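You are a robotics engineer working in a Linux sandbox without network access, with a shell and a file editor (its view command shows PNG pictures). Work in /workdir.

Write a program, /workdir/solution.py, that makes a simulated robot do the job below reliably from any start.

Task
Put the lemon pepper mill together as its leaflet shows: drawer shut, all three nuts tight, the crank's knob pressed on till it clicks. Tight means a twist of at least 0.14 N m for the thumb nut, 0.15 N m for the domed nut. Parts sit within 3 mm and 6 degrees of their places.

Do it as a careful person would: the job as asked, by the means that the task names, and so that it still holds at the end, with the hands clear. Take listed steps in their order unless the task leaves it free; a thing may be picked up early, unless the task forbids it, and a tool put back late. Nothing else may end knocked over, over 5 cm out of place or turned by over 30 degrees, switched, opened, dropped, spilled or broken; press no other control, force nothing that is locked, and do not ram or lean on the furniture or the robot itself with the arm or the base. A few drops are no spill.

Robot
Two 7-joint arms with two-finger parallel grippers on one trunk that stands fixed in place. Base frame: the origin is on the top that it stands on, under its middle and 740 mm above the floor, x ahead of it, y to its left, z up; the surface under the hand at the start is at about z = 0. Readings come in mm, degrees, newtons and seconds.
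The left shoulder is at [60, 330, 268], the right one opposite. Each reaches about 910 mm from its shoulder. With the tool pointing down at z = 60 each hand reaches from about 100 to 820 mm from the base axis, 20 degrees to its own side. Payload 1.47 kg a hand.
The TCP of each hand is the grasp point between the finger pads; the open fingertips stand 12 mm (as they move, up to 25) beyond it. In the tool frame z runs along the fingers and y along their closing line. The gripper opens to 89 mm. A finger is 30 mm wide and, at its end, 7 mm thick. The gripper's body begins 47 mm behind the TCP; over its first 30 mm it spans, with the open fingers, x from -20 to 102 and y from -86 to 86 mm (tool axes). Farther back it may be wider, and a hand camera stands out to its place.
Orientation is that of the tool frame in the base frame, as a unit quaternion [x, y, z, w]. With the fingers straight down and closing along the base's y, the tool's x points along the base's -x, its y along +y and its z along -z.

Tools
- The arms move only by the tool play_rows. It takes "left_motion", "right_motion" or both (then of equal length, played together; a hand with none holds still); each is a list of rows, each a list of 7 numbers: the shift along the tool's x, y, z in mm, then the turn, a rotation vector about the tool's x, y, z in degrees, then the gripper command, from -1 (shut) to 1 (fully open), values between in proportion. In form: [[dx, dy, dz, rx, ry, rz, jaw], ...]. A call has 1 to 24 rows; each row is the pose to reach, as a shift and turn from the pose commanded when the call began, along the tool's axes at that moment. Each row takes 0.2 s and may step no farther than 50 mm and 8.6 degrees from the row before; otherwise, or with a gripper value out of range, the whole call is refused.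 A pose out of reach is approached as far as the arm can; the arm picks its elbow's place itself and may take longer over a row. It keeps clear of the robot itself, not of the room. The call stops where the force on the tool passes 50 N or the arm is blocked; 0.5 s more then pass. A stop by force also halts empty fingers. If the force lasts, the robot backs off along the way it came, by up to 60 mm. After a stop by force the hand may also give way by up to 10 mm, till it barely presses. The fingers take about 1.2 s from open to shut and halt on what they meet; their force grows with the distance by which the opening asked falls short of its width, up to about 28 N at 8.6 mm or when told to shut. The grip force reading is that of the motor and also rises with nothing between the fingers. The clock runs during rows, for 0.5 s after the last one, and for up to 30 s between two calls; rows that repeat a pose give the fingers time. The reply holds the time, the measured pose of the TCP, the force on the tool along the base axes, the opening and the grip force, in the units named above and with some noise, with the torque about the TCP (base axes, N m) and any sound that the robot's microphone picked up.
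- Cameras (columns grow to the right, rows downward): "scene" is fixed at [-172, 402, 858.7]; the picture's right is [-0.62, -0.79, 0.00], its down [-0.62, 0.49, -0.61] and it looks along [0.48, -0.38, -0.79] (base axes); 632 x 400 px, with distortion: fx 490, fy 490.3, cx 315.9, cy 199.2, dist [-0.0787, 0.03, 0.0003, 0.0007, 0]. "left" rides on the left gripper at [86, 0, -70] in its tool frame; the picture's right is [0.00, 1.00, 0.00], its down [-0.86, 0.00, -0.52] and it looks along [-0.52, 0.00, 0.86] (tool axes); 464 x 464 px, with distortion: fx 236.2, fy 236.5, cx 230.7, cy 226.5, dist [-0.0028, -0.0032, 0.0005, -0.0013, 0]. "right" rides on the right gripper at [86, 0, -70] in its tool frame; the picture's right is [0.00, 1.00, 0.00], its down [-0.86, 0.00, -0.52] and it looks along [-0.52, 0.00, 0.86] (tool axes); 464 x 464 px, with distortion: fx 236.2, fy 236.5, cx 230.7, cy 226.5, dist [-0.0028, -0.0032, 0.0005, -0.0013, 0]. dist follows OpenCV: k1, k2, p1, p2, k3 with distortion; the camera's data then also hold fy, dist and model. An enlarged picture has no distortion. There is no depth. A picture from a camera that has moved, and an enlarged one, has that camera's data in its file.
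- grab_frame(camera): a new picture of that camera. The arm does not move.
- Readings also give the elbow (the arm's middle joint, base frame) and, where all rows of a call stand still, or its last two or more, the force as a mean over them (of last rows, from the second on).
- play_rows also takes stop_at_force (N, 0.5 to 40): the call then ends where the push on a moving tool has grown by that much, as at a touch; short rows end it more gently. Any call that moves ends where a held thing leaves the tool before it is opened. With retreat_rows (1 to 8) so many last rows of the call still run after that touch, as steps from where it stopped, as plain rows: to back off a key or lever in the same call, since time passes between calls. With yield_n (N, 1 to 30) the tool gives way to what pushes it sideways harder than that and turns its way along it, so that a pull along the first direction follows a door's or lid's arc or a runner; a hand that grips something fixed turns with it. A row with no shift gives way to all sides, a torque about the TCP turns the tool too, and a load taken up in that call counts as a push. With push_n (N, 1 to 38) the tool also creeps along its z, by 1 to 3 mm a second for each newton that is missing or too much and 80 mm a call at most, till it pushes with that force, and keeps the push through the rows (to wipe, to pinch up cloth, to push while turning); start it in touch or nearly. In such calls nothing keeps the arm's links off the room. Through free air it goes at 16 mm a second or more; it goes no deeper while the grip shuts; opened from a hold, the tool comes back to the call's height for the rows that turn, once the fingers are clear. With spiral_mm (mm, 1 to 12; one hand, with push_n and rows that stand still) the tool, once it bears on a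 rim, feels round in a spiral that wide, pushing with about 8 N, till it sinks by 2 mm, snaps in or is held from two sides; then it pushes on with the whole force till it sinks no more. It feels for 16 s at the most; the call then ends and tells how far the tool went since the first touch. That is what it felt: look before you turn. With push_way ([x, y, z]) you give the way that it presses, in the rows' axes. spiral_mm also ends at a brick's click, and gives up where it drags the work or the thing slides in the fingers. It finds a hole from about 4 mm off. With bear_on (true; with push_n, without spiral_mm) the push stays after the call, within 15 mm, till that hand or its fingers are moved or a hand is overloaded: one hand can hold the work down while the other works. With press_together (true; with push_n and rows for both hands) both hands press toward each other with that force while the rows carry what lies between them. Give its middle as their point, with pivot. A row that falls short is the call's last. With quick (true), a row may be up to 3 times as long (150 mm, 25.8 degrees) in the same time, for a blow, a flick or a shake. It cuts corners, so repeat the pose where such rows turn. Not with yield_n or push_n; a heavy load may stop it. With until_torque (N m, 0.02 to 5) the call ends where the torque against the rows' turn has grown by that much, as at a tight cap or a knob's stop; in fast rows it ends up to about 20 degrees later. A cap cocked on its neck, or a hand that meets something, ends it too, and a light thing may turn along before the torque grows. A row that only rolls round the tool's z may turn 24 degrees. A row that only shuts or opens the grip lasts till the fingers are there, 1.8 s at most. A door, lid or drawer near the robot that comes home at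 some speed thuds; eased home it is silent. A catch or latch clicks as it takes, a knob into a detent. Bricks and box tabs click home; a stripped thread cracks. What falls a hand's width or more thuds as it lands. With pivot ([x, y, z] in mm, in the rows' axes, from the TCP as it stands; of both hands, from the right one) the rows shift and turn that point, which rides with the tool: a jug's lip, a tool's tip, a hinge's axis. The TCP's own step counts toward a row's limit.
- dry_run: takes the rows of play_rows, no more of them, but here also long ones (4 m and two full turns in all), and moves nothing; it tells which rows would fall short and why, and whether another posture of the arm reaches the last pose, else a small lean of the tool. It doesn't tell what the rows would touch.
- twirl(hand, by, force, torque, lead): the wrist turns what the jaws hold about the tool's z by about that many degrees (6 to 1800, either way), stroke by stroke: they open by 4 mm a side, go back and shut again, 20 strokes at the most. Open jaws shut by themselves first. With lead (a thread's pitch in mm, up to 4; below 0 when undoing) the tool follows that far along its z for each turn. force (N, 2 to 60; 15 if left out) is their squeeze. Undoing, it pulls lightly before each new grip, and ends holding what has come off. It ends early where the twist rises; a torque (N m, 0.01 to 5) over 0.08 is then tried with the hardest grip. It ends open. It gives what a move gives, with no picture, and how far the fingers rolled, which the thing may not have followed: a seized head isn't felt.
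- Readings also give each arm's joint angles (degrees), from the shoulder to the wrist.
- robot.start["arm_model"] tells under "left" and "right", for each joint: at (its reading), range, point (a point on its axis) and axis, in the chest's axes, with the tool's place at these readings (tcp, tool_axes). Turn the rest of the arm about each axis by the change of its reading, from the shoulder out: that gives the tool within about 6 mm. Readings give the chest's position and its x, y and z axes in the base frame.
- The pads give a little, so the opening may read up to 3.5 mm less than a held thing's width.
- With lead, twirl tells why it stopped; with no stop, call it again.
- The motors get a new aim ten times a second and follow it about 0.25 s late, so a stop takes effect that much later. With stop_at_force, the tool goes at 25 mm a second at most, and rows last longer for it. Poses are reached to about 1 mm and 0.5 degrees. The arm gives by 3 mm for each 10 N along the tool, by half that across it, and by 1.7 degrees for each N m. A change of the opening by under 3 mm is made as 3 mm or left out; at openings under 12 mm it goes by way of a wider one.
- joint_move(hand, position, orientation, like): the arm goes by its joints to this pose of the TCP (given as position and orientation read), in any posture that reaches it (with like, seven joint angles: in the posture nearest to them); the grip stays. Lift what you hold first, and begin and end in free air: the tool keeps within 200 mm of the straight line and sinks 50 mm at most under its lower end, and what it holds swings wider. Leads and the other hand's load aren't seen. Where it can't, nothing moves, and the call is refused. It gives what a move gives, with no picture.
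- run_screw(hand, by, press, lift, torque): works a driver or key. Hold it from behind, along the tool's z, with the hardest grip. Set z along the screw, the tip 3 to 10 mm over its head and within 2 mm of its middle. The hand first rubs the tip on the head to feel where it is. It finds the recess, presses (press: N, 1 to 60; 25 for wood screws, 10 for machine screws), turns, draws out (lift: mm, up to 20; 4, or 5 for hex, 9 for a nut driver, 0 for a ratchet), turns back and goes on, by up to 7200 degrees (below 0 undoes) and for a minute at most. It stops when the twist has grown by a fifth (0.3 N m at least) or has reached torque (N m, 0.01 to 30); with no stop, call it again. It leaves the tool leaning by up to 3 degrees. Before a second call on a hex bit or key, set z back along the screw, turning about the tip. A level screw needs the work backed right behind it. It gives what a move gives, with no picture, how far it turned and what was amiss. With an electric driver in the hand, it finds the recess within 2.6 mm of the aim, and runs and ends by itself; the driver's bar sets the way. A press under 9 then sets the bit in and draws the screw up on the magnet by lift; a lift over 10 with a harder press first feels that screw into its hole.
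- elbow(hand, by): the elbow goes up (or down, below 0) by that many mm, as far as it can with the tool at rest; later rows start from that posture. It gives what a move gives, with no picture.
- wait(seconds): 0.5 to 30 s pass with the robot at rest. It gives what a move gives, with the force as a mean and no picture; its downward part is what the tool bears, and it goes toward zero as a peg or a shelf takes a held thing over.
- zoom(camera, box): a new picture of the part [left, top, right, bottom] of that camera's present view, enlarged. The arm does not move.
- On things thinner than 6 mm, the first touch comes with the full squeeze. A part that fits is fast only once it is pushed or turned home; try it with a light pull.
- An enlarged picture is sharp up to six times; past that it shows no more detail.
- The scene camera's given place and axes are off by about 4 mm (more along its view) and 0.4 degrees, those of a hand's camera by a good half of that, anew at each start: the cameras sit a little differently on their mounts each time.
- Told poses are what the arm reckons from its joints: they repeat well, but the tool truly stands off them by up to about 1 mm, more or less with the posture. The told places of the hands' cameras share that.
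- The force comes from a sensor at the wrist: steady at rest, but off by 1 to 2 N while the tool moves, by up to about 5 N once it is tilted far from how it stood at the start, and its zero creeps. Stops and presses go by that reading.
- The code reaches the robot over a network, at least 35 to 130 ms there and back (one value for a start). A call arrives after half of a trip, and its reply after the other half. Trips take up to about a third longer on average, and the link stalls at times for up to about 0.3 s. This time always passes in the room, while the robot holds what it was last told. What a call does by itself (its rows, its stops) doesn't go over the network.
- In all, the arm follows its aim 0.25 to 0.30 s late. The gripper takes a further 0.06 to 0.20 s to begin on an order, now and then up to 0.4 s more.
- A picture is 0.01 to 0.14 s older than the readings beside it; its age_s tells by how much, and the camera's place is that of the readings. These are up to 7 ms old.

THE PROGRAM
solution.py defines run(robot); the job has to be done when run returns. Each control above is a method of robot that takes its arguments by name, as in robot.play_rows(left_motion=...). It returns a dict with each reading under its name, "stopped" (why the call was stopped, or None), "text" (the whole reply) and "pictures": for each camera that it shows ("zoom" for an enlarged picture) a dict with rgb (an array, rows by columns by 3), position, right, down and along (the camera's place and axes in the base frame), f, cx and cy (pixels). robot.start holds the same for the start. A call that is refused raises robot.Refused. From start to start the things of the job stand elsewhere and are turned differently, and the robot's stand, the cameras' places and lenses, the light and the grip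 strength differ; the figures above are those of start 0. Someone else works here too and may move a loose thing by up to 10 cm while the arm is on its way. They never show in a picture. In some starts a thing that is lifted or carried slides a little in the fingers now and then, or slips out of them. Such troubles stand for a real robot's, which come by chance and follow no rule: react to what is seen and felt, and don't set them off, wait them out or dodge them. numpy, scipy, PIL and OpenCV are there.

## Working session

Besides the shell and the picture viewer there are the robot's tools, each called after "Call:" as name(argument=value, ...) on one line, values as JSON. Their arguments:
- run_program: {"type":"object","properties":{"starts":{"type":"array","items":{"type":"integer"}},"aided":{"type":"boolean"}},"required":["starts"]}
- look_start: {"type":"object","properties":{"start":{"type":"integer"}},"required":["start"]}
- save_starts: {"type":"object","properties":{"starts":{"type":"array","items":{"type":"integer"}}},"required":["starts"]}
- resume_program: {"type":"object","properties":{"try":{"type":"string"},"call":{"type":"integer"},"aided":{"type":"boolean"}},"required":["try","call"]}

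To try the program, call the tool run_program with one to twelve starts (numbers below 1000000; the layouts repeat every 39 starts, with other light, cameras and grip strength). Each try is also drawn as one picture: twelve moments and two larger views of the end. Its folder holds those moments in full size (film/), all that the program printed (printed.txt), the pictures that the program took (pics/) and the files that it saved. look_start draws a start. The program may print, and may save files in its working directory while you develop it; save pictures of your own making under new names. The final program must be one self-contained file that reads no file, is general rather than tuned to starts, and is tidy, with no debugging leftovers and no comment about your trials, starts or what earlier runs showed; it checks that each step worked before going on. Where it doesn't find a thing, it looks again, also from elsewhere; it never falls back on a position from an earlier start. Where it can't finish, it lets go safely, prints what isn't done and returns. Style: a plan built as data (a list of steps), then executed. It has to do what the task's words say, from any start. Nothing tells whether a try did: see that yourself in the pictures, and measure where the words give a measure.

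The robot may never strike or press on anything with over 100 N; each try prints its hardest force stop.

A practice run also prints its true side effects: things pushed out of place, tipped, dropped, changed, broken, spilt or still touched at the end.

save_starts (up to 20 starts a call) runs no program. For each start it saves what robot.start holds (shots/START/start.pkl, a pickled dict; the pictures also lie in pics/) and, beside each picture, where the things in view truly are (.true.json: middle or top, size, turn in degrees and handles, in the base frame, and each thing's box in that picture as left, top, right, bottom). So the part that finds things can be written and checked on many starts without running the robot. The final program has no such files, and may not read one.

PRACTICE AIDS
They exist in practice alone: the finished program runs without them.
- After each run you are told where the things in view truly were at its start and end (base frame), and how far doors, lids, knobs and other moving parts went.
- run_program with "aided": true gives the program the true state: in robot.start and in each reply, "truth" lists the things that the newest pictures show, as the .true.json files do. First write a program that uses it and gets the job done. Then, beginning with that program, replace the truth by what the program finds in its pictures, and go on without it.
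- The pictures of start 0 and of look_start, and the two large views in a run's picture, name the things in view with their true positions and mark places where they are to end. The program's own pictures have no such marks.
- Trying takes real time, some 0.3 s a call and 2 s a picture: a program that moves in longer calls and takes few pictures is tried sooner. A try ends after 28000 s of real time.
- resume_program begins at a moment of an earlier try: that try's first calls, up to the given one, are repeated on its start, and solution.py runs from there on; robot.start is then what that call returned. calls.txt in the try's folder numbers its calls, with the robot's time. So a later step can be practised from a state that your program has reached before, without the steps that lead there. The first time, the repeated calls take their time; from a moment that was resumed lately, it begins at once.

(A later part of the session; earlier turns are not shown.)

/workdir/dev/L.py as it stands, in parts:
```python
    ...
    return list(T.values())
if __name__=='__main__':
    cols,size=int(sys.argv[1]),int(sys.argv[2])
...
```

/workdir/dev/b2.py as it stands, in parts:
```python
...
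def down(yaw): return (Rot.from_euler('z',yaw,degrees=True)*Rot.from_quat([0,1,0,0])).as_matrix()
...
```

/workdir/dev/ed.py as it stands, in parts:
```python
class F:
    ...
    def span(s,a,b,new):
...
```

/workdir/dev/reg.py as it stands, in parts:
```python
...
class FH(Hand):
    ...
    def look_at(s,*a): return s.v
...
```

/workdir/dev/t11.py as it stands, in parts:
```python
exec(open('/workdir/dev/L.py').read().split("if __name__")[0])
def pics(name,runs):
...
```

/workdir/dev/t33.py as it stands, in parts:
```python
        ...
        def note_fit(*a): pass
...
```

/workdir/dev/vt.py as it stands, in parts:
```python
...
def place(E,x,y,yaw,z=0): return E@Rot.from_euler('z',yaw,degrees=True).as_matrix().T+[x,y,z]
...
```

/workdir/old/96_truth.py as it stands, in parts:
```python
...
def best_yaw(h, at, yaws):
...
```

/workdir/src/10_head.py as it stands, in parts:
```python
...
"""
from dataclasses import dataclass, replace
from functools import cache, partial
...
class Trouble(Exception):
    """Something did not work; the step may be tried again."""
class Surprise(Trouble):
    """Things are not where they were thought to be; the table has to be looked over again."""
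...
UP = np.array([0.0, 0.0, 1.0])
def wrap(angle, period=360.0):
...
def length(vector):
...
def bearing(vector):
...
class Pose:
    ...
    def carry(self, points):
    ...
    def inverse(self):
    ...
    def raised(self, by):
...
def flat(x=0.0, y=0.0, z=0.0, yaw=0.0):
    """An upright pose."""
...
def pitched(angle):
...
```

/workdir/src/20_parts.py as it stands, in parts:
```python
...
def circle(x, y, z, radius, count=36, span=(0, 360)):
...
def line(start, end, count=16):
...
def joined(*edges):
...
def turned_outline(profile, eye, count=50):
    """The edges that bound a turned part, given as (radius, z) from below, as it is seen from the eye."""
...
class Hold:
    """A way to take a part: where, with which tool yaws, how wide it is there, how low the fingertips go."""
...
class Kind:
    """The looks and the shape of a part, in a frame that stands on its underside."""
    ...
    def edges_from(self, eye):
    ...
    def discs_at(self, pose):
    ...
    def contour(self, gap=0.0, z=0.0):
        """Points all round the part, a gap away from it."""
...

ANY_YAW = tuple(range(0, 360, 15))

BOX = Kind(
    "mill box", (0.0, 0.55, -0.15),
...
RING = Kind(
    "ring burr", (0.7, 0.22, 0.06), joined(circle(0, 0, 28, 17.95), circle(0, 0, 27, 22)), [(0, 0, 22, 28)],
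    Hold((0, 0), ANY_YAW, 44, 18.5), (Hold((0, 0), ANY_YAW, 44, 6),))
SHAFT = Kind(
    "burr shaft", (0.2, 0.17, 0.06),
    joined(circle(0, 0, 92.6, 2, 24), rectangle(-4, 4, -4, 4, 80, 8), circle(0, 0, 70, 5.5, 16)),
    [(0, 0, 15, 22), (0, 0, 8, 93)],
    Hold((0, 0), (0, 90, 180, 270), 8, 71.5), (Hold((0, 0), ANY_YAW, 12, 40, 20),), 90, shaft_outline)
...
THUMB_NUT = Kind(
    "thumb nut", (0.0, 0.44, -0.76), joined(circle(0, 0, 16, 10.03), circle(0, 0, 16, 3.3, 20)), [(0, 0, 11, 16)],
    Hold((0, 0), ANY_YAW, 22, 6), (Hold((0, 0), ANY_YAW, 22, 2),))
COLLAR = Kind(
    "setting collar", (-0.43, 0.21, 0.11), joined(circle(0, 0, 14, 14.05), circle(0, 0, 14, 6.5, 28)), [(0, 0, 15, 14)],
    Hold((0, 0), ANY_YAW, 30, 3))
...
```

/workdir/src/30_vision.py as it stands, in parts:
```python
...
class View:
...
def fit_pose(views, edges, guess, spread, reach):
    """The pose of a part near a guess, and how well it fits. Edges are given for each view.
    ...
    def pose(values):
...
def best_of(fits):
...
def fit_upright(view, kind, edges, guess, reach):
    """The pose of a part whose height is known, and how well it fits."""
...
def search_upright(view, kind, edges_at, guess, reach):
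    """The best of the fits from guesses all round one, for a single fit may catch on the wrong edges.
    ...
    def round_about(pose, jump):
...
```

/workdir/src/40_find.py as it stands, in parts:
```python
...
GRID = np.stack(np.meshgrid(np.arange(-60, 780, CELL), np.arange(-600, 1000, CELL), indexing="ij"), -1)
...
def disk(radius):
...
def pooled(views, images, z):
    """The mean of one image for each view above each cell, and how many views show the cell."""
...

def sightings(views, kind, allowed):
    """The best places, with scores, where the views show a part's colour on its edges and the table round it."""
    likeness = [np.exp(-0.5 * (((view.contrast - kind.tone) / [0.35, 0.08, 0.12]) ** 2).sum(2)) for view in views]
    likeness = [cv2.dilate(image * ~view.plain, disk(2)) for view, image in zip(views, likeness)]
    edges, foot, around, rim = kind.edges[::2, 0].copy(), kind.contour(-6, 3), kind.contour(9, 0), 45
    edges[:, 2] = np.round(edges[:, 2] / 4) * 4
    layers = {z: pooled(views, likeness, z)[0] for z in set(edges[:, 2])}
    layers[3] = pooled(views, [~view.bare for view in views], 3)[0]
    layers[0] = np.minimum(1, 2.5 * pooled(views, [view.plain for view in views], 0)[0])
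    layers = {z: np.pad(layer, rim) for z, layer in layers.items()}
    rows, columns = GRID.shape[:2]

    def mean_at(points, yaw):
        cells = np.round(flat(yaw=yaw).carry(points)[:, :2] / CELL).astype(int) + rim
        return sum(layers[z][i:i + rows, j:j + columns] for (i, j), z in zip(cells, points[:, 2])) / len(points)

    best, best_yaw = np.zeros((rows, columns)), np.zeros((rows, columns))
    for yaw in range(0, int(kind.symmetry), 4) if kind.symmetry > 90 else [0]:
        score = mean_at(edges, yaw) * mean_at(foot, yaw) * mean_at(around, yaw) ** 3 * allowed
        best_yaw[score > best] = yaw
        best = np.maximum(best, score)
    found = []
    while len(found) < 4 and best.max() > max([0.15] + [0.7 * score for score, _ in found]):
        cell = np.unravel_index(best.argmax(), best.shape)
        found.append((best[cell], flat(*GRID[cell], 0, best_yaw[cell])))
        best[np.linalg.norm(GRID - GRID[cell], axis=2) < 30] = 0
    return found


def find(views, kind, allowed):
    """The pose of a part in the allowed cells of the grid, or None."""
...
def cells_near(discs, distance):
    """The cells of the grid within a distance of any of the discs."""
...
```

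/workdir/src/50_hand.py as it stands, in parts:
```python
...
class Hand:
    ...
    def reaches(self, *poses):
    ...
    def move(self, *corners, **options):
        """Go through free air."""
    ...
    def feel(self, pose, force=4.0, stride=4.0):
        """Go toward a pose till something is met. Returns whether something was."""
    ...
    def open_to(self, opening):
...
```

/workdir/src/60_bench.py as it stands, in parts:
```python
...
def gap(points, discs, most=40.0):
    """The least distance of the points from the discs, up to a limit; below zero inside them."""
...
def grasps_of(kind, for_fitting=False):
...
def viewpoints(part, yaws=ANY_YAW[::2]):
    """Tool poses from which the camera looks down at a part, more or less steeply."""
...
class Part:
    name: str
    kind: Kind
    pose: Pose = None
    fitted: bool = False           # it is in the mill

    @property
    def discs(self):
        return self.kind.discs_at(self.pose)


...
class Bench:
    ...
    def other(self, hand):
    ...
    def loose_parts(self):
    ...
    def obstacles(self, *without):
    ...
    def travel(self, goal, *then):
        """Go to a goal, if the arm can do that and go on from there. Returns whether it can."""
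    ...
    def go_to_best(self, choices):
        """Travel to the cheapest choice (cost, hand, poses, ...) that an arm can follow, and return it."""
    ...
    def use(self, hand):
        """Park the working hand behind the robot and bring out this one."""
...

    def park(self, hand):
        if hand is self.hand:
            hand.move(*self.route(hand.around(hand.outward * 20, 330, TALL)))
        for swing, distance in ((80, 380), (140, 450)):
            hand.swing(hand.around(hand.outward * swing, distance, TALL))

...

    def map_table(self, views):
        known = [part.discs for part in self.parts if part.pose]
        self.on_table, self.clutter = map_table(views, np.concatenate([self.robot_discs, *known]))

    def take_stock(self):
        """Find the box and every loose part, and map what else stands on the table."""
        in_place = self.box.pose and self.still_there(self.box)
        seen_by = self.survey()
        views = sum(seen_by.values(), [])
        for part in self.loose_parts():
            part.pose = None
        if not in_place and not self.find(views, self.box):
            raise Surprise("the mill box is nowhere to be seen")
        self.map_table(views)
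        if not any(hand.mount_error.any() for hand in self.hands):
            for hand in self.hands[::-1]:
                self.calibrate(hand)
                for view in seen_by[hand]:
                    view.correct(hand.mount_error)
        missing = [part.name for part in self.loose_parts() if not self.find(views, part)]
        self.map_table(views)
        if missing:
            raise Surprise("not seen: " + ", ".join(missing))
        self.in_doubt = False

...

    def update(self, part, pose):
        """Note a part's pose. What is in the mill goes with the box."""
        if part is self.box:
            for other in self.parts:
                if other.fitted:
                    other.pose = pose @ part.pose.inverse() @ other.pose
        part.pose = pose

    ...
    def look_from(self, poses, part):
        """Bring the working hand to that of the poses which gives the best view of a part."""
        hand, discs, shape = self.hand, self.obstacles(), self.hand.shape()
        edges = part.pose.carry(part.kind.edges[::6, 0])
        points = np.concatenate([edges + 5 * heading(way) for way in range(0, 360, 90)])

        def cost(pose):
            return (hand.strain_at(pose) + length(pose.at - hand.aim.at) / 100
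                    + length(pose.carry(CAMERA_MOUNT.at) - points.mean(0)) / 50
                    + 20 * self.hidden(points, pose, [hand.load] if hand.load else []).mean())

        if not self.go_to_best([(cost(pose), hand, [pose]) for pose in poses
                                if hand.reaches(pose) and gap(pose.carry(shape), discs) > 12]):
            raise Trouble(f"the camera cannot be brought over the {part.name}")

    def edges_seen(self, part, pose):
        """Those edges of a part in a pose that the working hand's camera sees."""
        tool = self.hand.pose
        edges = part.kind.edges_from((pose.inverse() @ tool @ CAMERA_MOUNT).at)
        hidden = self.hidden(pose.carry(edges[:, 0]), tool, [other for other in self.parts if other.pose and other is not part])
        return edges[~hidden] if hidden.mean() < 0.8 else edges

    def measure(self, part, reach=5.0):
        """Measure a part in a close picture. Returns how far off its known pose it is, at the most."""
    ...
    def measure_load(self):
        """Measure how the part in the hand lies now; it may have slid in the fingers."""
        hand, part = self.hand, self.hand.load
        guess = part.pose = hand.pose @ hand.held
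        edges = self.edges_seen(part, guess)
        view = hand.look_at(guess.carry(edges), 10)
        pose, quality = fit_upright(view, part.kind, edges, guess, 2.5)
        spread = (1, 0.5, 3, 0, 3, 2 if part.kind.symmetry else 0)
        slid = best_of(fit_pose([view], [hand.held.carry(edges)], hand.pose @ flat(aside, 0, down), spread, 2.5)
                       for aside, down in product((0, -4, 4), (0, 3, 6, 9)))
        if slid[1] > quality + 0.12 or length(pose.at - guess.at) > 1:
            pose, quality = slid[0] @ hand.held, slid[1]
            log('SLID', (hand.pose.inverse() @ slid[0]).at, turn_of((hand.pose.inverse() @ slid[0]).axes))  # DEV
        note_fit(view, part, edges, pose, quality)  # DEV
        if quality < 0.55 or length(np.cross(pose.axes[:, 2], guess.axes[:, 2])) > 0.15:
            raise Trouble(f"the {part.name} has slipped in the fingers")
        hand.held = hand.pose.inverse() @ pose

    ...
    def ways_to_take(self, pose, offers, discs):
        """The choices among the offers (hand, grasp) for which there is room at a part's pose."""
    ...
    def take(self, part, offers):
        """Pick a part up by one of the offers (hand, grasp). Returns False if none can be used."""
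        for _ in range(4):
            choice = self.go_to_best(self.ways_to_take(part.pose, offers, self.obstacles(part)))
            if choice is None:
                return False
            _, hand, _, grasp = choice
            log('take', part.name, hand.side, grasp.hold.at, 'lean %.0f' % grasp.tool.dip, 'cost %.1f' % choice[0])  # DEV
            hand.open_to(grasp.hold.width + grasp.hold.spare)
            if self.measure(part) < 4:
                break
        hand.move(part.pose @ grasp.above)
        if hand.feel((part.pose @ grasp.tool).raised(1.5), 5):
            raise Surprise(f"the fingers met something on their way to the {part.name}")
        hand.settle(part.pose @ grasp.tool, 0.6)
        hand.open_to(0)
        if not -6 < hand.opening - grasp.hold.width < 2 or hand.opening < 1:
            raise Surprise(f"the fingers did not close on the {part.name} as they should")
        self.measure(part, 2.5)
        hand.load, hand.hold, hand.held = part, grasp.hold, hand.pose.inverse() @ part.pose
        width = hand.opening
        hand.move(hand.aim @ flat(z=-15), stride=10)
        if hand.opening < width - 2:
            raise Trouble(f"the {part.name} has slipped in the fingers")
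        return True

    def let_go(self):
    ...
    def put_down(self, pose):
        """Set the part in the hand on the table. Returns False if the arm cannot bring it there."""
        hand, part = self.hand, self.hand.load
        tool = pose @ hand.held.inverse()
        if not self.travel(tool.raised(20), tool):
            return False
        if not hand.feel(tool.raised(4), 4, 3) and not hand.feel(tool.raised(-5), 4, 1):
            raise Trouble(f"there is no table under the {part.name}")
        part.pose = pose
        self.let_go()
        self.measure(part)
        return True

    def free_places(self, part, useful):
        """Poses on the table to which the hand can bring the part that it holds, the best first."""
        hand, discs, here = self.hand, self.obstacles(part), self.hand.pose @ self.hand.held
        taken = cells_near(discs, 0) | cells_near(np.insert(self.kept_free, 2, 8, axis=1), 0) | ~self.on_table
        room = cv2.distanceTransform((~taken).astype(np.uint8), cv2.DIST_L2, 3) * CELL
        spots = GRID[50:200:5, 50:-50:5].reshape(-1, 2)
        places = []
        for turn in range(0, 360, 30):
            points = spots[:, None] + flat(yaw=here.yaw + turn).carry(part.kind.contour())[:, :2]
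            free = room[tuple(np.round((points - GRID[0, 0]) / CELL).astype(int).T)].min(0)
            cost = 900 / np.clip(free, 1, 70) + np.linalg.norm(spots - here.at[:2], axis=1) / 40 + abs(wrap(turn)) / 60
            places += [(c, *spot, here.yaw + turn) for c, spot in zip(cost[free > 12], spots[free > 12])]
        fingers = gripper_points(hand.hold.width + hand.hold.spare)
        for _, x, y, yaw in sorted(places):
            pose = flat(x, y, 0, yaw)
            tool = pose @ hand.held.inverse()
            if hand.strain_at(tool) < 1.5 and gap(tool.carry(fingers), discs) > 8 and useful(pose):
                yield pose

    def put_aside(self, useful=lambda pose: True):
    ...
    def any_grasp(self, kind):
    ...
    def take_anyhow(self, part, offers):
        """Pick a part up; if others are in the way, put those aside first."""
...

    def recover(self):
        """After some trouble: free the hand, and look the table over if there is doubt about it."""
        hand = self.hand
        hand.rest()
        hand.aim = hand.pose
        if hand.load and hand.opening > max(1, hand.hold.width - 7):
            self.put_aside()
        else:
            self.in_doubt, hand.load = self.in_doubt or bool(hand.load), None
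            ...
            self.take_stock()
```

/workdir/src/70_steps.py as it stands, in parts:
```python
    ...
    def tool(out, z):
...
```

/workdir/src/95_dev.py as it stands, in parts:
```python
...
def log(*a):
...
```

```bash
cd /workdir && cp -r src old/src_1830 && cat > /tmp/e1.py <<'EOF'
import sys; sys.path.insert(0,'dev'); from ed import F
with F('20') as f:
    f.rep("graze = np.concatenate([[0], np.arccos(np.clip(facing, -1, 1)), [np.pi]])",
          "graze = np.array([np.pi * (eye[2] < z[0]), *np.arccos(np.clip(facing, -1, 1)), np.pi * (eye[2] > z[-1])])")
    f.rep('''    spare: float = 16.0
''','''    spare: float = 16.0            # how much wider the fingers are opened
    leans: tuple = (0, 15, 30, -15, -30)
''')
    f.rep('''    aspect: object = None          # gives the edges for an eye, where they depend on that
''','''    aspect: object = None          # gives the edges for an eye, where they depend on that
    profile: tuple = ()            # (radius, z) from below, for a part that may topple over
    underside: np.ndarray = None   # the edges there, for a part that may land on its head
    rest: Pose = flat()            # for a toppled part: the frame that it has when upright, in its present frame
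    righted: "Kind" = None         # for a toppled part: what it is after a quarter turn
''')
    f.rep('''    @property
    def height(self):''','''    @property
    def upright(self):
        return self.righted.upright if self.righted else self

    @property
    def height(self):''')
    f.rep("Hold((0, 36), (0, 180), 35, 60, 9), symmetry=360)","Hold((0, 36), (0, 180), 35, 60, 9, (0,)), symmetry=360)")
    f.rep('''(Hold((0, 0), ANY_YAW, 44, 6),))''','''(Hold((0, 0), ANY_YAW, 44, 6),),
    profile=((21, 0), (22, 1), (22, 27), (21, 28)), underside=joined(circle(0, 0, 0, 16), circle(0, 0, 1, 22)))''')
    f.rep('''90, shaft_outline)''','''90, shaft_outline,
    ((15, 0), (15, 5), (7.5, 22), (6, 23), (6, 70), (4.5, 70.5), (4.5, 80), (3, 80.5), (3, 93)))''')
    f.rep('''(Hold((0, 0), ANY_YAW, 22, 2),))''','''(Hold((0, 0), ANY_YAW, 22, 2),),
    profile=((8, 0), (11, 2.7), (11, 15), (10, 16)), underside=joined(circle(0, 0, 0, 8), circle(0, 0, 0, 3.3, 20)))''')
    f.rep('''Hold((0, 0), ANY_YAW, 30, 3))''','''Hold((0, 0), ANY_YAW, 30, 3), profile=((14, 0), (15, 1), (15, 13), (14, 14)))''')
    f.rep('''(Hold((42, 0), (0, 180), 14, 2),)''','''(Hold((42, 0), (0, 180), 14, 3),)''')
    f.span('DOMED_NUT = Kind(',None,'''DOME_PROFILE = ((8.5, 0), (11.45, 3.4), (11.55, 15), (9.5, 17.3), (5, 19.3))
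DOMED_NUT = Kind(
    "domed nut", (0.5, 0.22, 0.1), joined(circle(0, 0, 17, 9), circle(0, 0, 20, 3, 20)), [(0, 0, 12, 20)],
    Hold((0, 0), ANY_YAW, 24, 3), aspect=partial(turned_outline, DOME_PROFILE), profile=DOME_PROFILE)
KNOB_PROFILE = ((11, 0), (11, 4), (9.5, 7.2), (13.8, 14.6), (15, 20.3), (15, 27.2), (12, 32.2), (5, 34.4))
KNOB = Kind(
    "crank knob", (0.35, 0.44, -0.26), joined(circle(0, 0, 27, 14), circle(0, 0, 34, 5, 20)), [(0, 0, 15, 34)],
    Hold((0, 0), ANY_YAW, 30, 10), aspect=partial(turned_outline, KNOB_PROFILE), profile=KNOB_PROFILE)

RIGHTING_LEANS = (35, -55)         # taken with one of these and put down with the other, a part makes a quarter turn


def on_its_side(kind):
    """The kind for a part that lies with its top toward +x, in a frame under its middle."""
    (radius, z), height = np.array(kind.profile).T, kind.height
    waist, neck = np.interp([0.5 * height, 0.75 * height], z, radius)
    rest = pitched(90 + bearing([0.7 * height, radius.max() - neck])) @ flat(z=-height / 2)
    rest = rest.raised(-rest.carry(np.column_stack([radius, 0 * z, z]))[:, 2].min())
    along = np.linspace(0, height, 16)
    ridge = rest.carry(np.column_stack([-np.interp(along, z, radius), 0 * along, along]))
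    stations = np.linspace(0.15 * height, 0.85 * height, int(height / 12) + 1)
    discs = [(x, 0, r, top + r) for at in stations for r in [np.interp(at, z, radius)] for x, _, top in [rest.carry([0, 0, at])]]
    width, tips = round(2 * waist), max(3, waist - 8)

    def aspect(eye):
        eye = rest.inverse().carry(eye)
        edges = [turned_outline(kind.profile, eye)]
        if eye[2] > height + 30 and not kind.aspect:
            edges.append(kind.edges[kind.edges[:, 0, 2] == height])
        if eye[2] < -30 and kind.underside is not None:
            edges.append(kind.underside[kind.underside[:, 0, 2] == 0])
        return rest.carry(joined(*edges))

    return Kind(kind.name, kind.tone, joined(*map(partial(line, count=2), ridge[:-1], ridge[1:])), discs,
                Hold((0, 0), (0, 180), width, tips),
                (Hold((5, 0), (180,), width, tips, leans=RIGHTING_LEANS[:1]),
                 Hold((1, 0), (0,), width, tips, leans=RIGHTING_LEANS[1:])), 360, aspect, rest=rest, righted=kind)


def on_its_head(kind, lying):
    """The kind for a part that stands upside down."""
    rest = flat(z=kind.height) @ pitched(180)
    return replace(kind, edges=rest.carry(kind.underside), other_holds=(replace(kind.hold, tips=8, leans=RIGHTING_LEANS),),
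                   rest=rest, righted=lying)


@cache
def postures(kind):
    """The kinds for the ways in which a part may come to rest after a fall."""
    kinds = [kind, on_its_side(kind)] if kind.profile else [kind]
    return kinds if kind.underside is None else kinds + [on_its_head(*kinds)]
''')
with F('30') as f:
    f.rep('''    return best_of([best, *round_about(best[0], 2.0), *round_about(guess, 1.5)])[:2]
''','''    pose, quality, _ = best_of([best, *round_about(best[0], 2.0), *round_about(guess, 1.5)])
    twist = wrap(pose.yaw - guess.yaw)
    return pose @ flat(yaw=wrap(twist, kind.symmetry or 360) - twist), quality
''')
with F('60') as f:
    f.span('    holds = [kind.hold] if for_fitting','        along, across','''    holds = [replace(kind.hold, leans=(0,))] if for_fitting else [*kind.other_holds, kind.hold]
    grasps = []
    for rank, hold, lean in [(rank, hold, lean) for rank, hold in enumerate(holds) for lean in hold.leans]:
''')
EOF
python3 /tmp/e1.py && cat dev/reg.py && cat > dev/t34.py <<'EOF'
exec(open('/workdir/dev/L.py').read().split("if __name__")[0])
for K in (RING,SHAFT,THUMB_NUT,COLLAR,DOMED_NUT,KNOB):
    for k in postures(K)[1:]:
        print(k.name,k.rest.at,k.rest.dip,'h',k.height,np.array(k.discs).round(1).tolist(),k.hold.width,k.hold.tips,len(grasps_of(k)),len(k.edges_from(np.array([60,20,130.]))),len(k.edges_from(np.array([-60,20,130.]))),len(k.edges_from(np.array([0,60,130.]))))
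EOF
python3 dev/t34.py
```

```text
exec(open('/workdir/dev/B.py').read())
import time
def cases(pattern):
    for tr in sorted(glob.glob('/workdir/runs/%s/trace.txt'%pattern)):
        pic=None
        for l in open(tr):
            if l.startswith('PIC'): pic=l.split()[1]
            elif l.startswith('## fit') and pic and ('_measure' in pic or '_sight' in pic) and 'crank' not in pic:
                name=l[7:l.index(' [')]; at=np.array(re.search(r'\[([^]]*)\]',l).group(1).split(),float)
                f=os.path.dirname(tr)+'/'+pic+'.pkl'
                if os.path.exists(f) and name in PARTS: yield f,name,at
class FH(Hand):
    def __init__(s,v): s.pose=v.tool; s.opening=v.d['opening']; s.load=None; s.v=v
    def look_at(s,*a): return s.v
def fake(f,name,at):
    v=loadv(f); b=Bench.__new__(Bench); b.hand=FH(v); b.box=None
    T=[t for t in v.d['truth'] or [] if t['name'] in KINDS]
    b.parts=[Part(t['name'],KINDS[t['name']],true_pose(t)) for t in T]
    c=[(p,t) for p,t in zip(b.parts,T) if p.kind is PARTS[name]]
    if not c: return None
    p,t=min(c,key=lambda c:length(c[0].pose.at-at))
    if t['tilt']>1 or length(p.pose.at-at)>8: return None
    return b,p,v
ring burr [-14.   0.  22.] 90.0 h 44.0 [[-9.8, 0.0, 22.0, 44.0], [0.0, 0.0, 22.0, 44.0], [9.8, 0.0, 22.0, 44.0]] 44 14.0 12 136 136 100
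ring burr [ 0.  0. 28.] 7.016709298534876e-15 h 28 [[0, 0, 22, 28]] 44 18.5 168 72 72 72
burr shaft [-46.06   0.    15.71] 82.12881806316895 h 24.848813541528788 [[-32.2, 0.0, 11.1, 24.8], [-23.0, 0.0, 6.0, 18.5], [-13.8, 0.0, 6.0, 17.3], [-4.6, 0.0, 6.0, 16.0], [4.6, 0.0, 6.0, 14.7], [13.8, 0.0, 6.0, 13.4], [23.0, 0.0, 6.0, 12.2], [32.2, 0.0, 4.5, 9.4]] 12 3 12 90 78 86
thumb nut [-8.  0. 11.] 90.0 h 22.0 [[-5.6, 0.0, 10.7, 21.7], [5.6, 0.0, 11.0, 22.0]] 22 3 12 156 156 100
thumb nut [ 0.  0. 16.] 7.016709298534876e-15 h 16 [[0, 0, 11, 16]] 22 6 168 56 56 56
setting collar [-7.  0. 15.] 90.0 h 30.0 [[-4.9, 0.0, 15.0, 30.0], [4.9, 0.0, 15.0, 30.0]] 30 7.0 12 164 100 100
domed nut [-10.     0.    11.55] 90.0 h 22.652941176470584 [[-7.0, 0.0, 11.1, 22.7], [7.0, 0.0, 9.8, 21.3]] 23 3.5068965517241377 12 100 98 100
crank knob [-17.   0.  15.] 90.0 h 29.305263157894736 [[-11.9, 0.0, 10.5, 25.5], [0.0, 0.0, 14.3, 29.3], [11.9, 0.0, 14.0, 29.0]] 29 6.305263157894737 12 86 90 100
```

```bash
cd /workdir && cat > /tmp/e2.py <<'EOF'
import sys; sys.path.insert(0,'dev'); from ed import F
with F('20') as f:
    f.span('    along = np.linspace(0, height, 16)','    width, tips =','''    along = np.linspace(3, height - 3, 3 + int(height / 10))
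    sections = list(zip(rest.carry(along[:, None] * UP), np.interp(along, z, radius)))
    discs = [(x, y, 5, axis + r) for (x, _, axis), r in sections for y in np.linspace(4 - r, r - 4, 1 + int(r / 3))]
    back = joined(*[line((x, -r, axis + 0.8 * r), (x, r, axis + 0.8 * r), 5) for (x, _, axis), r in sections])
''')
    f.rep('''joined(*map(partial(line, count=2), ridge[:-1], ridge[1:])), discs,
                Hold((0, 0), (0, 180), width, tips),''','''back, discs, Hold((0, 0), (0, 180), width, tips),''')
with F('40') as f:
    f.span('def sightings(','    layers = {z: np.pad','''def sightings(views, kind, allowed, floor=0):
    """The best places, with scores, where the views show a part's colour on its edges and the table round it.

    On a floor other than the table, only the colour counts.
    """
    likeness = [np.exp(-0.5 * (((view.contrast - kind.tone) / [0.35, 0.08, 0.12]) ** 2).sum(2)) for view in views]
    likeness = [cv2.dilate(image * ~view.plain, disk(2)) for view, image in zip(views, likeness)]
    edges, foot, around, rim = kind.edges[::2, 0].copy(), kind.contour(-5, 3), kind.contour(9, 0), 45
    edges[:, 2] = np.round(edges[:, 2] / 4) * 4
    layers = {z: pooled(views, likeness, floor + z)[0] for z in set(edges[:, 2])}
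    layers[3] = pooled(views, [~view.bare for view in views], 3)[0]
    layers[0] = np.clip(2.5 * pooled(views, [view.plain for view in views], 0)[0], 0.9 if floor else 0, 1)
''')
    f.rep("flat(*GRID[cell], 0, best_yaw[cell])","flat(*GRID[cell], floor, best_yaw[cell])")
    f.rep("kind.contour(-5, 3)","kind.contour(-6, 3)")
with F('60') as f:
    f.rep('''    fitted: bool = False           # it is in the mill
''','''    fitted: bool = False           # it is in the mill
    handled: bool = False          # a hand has been at it since it was last seen at rest, so it may have fallen
''')
    f.rep('''    def park(self, hand):''','''    def turn_to(self, part, hands):
        """Work with that one of the hands which is best placed for a part."""
        self.use(min(hands, key=lambda hand: abs(length((part.pose.at - hand.shoulder)[:2]) - 420) - 120 * (hand is self.hand)))

    def park(self, hand):''')
    f.rep('''    def map_table(self, views):''','''    def make_out(self, part):
        """Tell from a close picture how a part has come to rest. Returns whether it is there at all."""
        upright = part.kind.upright
        size = max(np.abs(kind.contour()).max() for kind in postures(upright))
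        spot = Part(part.name, replace(upright, edges=circle(0, 0, 0.7 * upright.height, size)), part.pose)
        self.turn_to(spot, self.hands)
        if not self.look_from(viewpoints(spot), spot):
            return False
        view = self.hand.look_at(spot.pose.carry(joined(spot.kind.edges, circle(0, 0, 0, size))), 15)
        fits = []
        for kind in postures(upright):
            edges_at = partial(self.edges_seen, replace(part, kind=kind))
            for yaw in range(0, 360, 15 if kind.righted and kind.symmetry else 360):
                pose, quality = search_upright(view, kind, edges_at, spot.pose @ flat(yaw=yaw), 9.0)
                fits.append((kind, pose, quality + 0.08 * (kind is upright)))
        part.kind, part.pose, quality = best_of(fits)
        log('made out', part.name, postures(upright).index(part.kind), [round(max(q for k, _, q in fits if k is kind), 2) for kind in postures(upright)])  # DEV
        note_fit(view, part, self.edges_seen(part, part.pose), part.pose, quality)  # DEV
        part.handled = quality < 0.65
        return not part.handled

    def track_down(self, views, part):
        """Look closely at the places where a part may have fallen, on the table or on the box, till it is seen."""
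        others = [other.discs for other in self.parts if other.pose and other is not part and other is not self.box]
        free, on_box = ~cells_near(np.concatenate([self.robot_discs[:1], *others]), 3), cells_near(self.box.discs, 0)
        places = [(np.inf, part.kind, part.pose)] if part.pose else []
        for kind, (floor, cells) in product(postures(part.kind), ((0, ~on_box), (BOX_TOP, on_box))):
            places += [(score, kind, pose) for score, pose in sightings(views, kind, free & cells, floor)]
        while places:
            _, part.kind, part.pose = max(places, key=lambda place: place[0])
            places = [place for place in places if length(place[2].at - part.pose.at) > 6]
            if self.make_out(part):
                return
        part.pose = None

    def map_table(self, views):''')
    f.rep('''        for part in self.loose_parts():
            part.pose = None
''','''        for part in self.loose_parts():
            part.kind, part.pose, part.handled = part.kind.upright, None, part.handled or bool(part.kind.righted)
''')
    f.span('        missing = [part.name for part in self.loose_parts() if not self.find','    def update(','''        lost = [part for part in sorted(self.loose_parts(), key=lambda part: part.handled)
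                if not self.find(views, part) or part.handled]
        self.map_table(views)
        for part in lost:
            self.track_down(views, part)
            self.map_table(views)
            if not part.pose:
                raise Surprise(f"the {part.name} is nowhere to be seen")
        self.in_doubt = False

    def is_near(self, part, within, reach=5.0):
        """Whether a close picture shows a part within a distance of its known pose, which is then corrected."""
        known = part.pose
        with suppress(Surprise):
            if self.measure(part, reach) < within:
                return True
        self.update(part, known)
        return False

    def still_there(self, part, within=15.0):
        """Look at a part from the best place. Returns whether it is at its known pose, or nearly."""
        return self.look_from(viewpoints(part), part) and self.is_near(part, within)

''')
    f.rep('''gives the best view of a part."""''','''gives the best view of a part. Returns whether it can."""''')
    f.span('        if not self.go_to_best([(cost(pose), hand, [pose])','    def edges_seen','''        return bool(self.go_to_best([(cost(pose), hand, [pose]) for pose in poses
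                                     if hand.reaches(pose) and gap(pose.carry(shape), discs) > 12]))

''')
    f.rep('''        hidden = self.hidden(pose.carry(edges[:, 0]), tool, [other for other in self.parts if other.pose and other is not part])
''','''        others = [other for other in self.parts if other.pose and other.name != part.name]
        hidden = self.hidden(pose.carry(edges[:, 0]), tool, others)
''')
    f.span('        pose, quality = fit_upright(view, part.kind, edges, guess, 2.5)','            log(\'SLID\'','''        pose, quality = search_upright(view, part.kind, partial(self.edges_seen, part), guess, 2.5)
        held = hand.held @ flat(yaw=pose.yaw - guess.yaw)
        edges = self.edges_seen(part, hand.pose @ held)
        spread = (1, 0.5, 3, 0, 3, 2 if part.kind.symmetry else 0)
        slid = best_of(fit_pose([view], [held.carry(edges)], hand.pose @ flat(aside, 0, down), spread, 2.5)
                       for aside, down in product((0, -4, 4), (0, 3, 6, 9)))
        if slid[1] > quality + 0.12 or length(pose.at - guess.at) > 1:
            pose, quality = slid[0] @ held, slid[1]
''')
    f.rep('''            hand.open_to(grasp.hold.width + grasp.hold.spare)
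            if self.measure''','''            hand.open_to(grasp.hold.width + grasp.hold.spare)
            part.handled = True
            if self.measure''')
    f.span('        if not self.travel(tool.raised(20), tool):','    def free_places','''        if not self.travel(tool.raised(60), tool):
            return False
        if hand.feel(tool.raised(16), 5, 5):
            hand.move(tool.raised(70), stride=10)
            self.clutter = np.concatenate([self.clutter, part.kind.discs_at(pose) + [0, 0, 30, 40]])
            raise Surprise(f"something stands where the {part.name} was to go")
        if not hand.feel(tool.raised(6), 4, 2) and not hand.feel(tool.raised(-8), 4, 1):
            raise Trouble(f"there is no table under the {part.name}")
        part.pose = pose
        self.let_go()
        return True

''')
    f.span('    def recover(self):',None,'''    def take_as_offered(self, part, offers):
        """Pick a part up by one of the offers; if none can be used where it is, move it to a better place first."""
        if self.take(part, offers):
            return
        self.take_anyhow(part, self.any_grasp(part.kind))
        discs = self.obstacles(part)
        self.put_aside(lambda pose: any(choice[0] - choice[3].cost < 5 for choice in self.ways_to_take(pose, offers, discs)))
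        if not self.take(part, offers):
            raise Trouble(f"the {part.name} cannot be taken in the way that is needed")

    def stand_up(self, part):
        """Set a toppled part upright, by quarter turns."""
        for _ in range(4):
            kind = part.kind
            if not kind.righted:
                return
            self.take_as_offered(part, [offer for offer in self.any_grasp(kind) if offer[1].hold in kind.other_holds])
            hand, part.kind = self.hand, kind.righted
            hand.held = hand.held @ flat(yaw=bearing(-hand.held.axes[2])) @ kind.rest @ kind.righted.rest.inverse()
            self.put_aside()
            if not self.make_out(part):
                raise Surprise(f"the {part.name} is not where it was put")
        raise Trouble(f"the {part.name} cannot be stood up")

    # after trouble

    def draw_back(self):
        hand = self.hand
        hand.open_to(hand.opening + 14)
        hand.move(hand.aim @ flat(z=-35), stride=8)

    def dismiss_helper(self):
        if self.helper:
            self.use(self.helper)
            self.helper = None
            self.draw_back()

    def free_hands(self):
        """Put down what is held, and draw the fingers back from anything else."""
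        hand = self.hand
        hand.rest()
        hand.aim = hand.pose
        if hand.load and hand.opening > max(1, hand.hold.width - 7):
            self.put_aside()
        else:
            self.in_doubt, hand.load = self.in_doubt or bool(hand.load), None
            self.draw_back()
        self.dismiss_helper()

    def recover(self):
        """Free the hands, and look the table over if there is doubt about it."""
        self.free_hands()
        if self.in_doubt:
            self.take_stock()
''')
with F('10') as f:
    f.rep("from dataclasses import","from contextlib import suppress\nfrom dataclasses import")
with F('20') as f:
    f.rep("ANY_YAW = tuple(range(0, 360, 15))\n","ANY_YAW = tuple(range(0, 360, 15))\nBOX_TOP = 74\n")
EOF
python3 /tmp/e2.py; grep -n "look_from" src/*.py; sed -n 1,200p dev/x_wall1.py | head -70
```

```text
src/60_bench.py:220:        if not self.look_from(viewpoints(spot), spot):
src/60_bench.py:289:        return self.look_from(viewpoints(part), part) and self.is_near(part, within)
src/60_bench.py:328:    def look_from(self, poses, part):
src/70_steps.py:124:    bench.look_from([bench.hand.aim, *viewpoints(base, [bench.hand.aim.yaw])], base)
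src/70_steps.py:170:    bench.look_from(viewpoints(box, [hand.aim.yaw]), box)
src/70_steps.py:219:        bench.look_from(viewpoints(sweep), sweep)
src/70_steps.py:226:        bench.look_from([pose.shifted(side * crank.pose.axes[:, 1]) for pose in viewpoints(crank, yaws)], crank)
def run(robot):
    bench,hand,H,nut=setup(robot)
    log('x start',tr(),zs())
    hub=flat(*hand.pose.at[:2],132,TT()[2]['yaw']); H0=H.aim
    def hp(d): return hub@d@hub.inverse()@H0
    W={'up':pitched(-1.5),'dn':pitched(1.5),'r+':Pose(np.zeros(3),turned([2.5,0,0])),'r-':Pose(np.zeros(3),turned([-2.5,0,0])),'x+':flat(1.5),'x-':flat(-1.5)}
    start=pointing_down(*hand.pose.at[:2],165.5,-57.4); wig=0
    for k in range(7):
        hand.move(start); idle=hand.twist(); grip(hand,nut); log('x grip',tr(),zs())
        for turn in range(5,131,5):
            hand.follow([start@flat(yaw=turn)],turn=5.1); T=hand.torque[2]-idle
            log('x %.2f'%T,hand.opening,tr())
            if T>0.27 and wig<5:
                hand.rest(); T=hand.torque[2]-idle; log('x rest %.2f'%T,tr())
                if T>0.24:
                    wig+=1
                    for name,d in W.items():
                        H.follow([hp(d)]); hand.rest(); T=hand.torque[2]-idle; log('x',name,'%.2f'%T,H.force,tr())
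                        if T<0.14: break
                    H.follow([H0])
        hand.open_to(32); hand.rest(); log('x open',tr(),zs())
        if total()>2520: break
```

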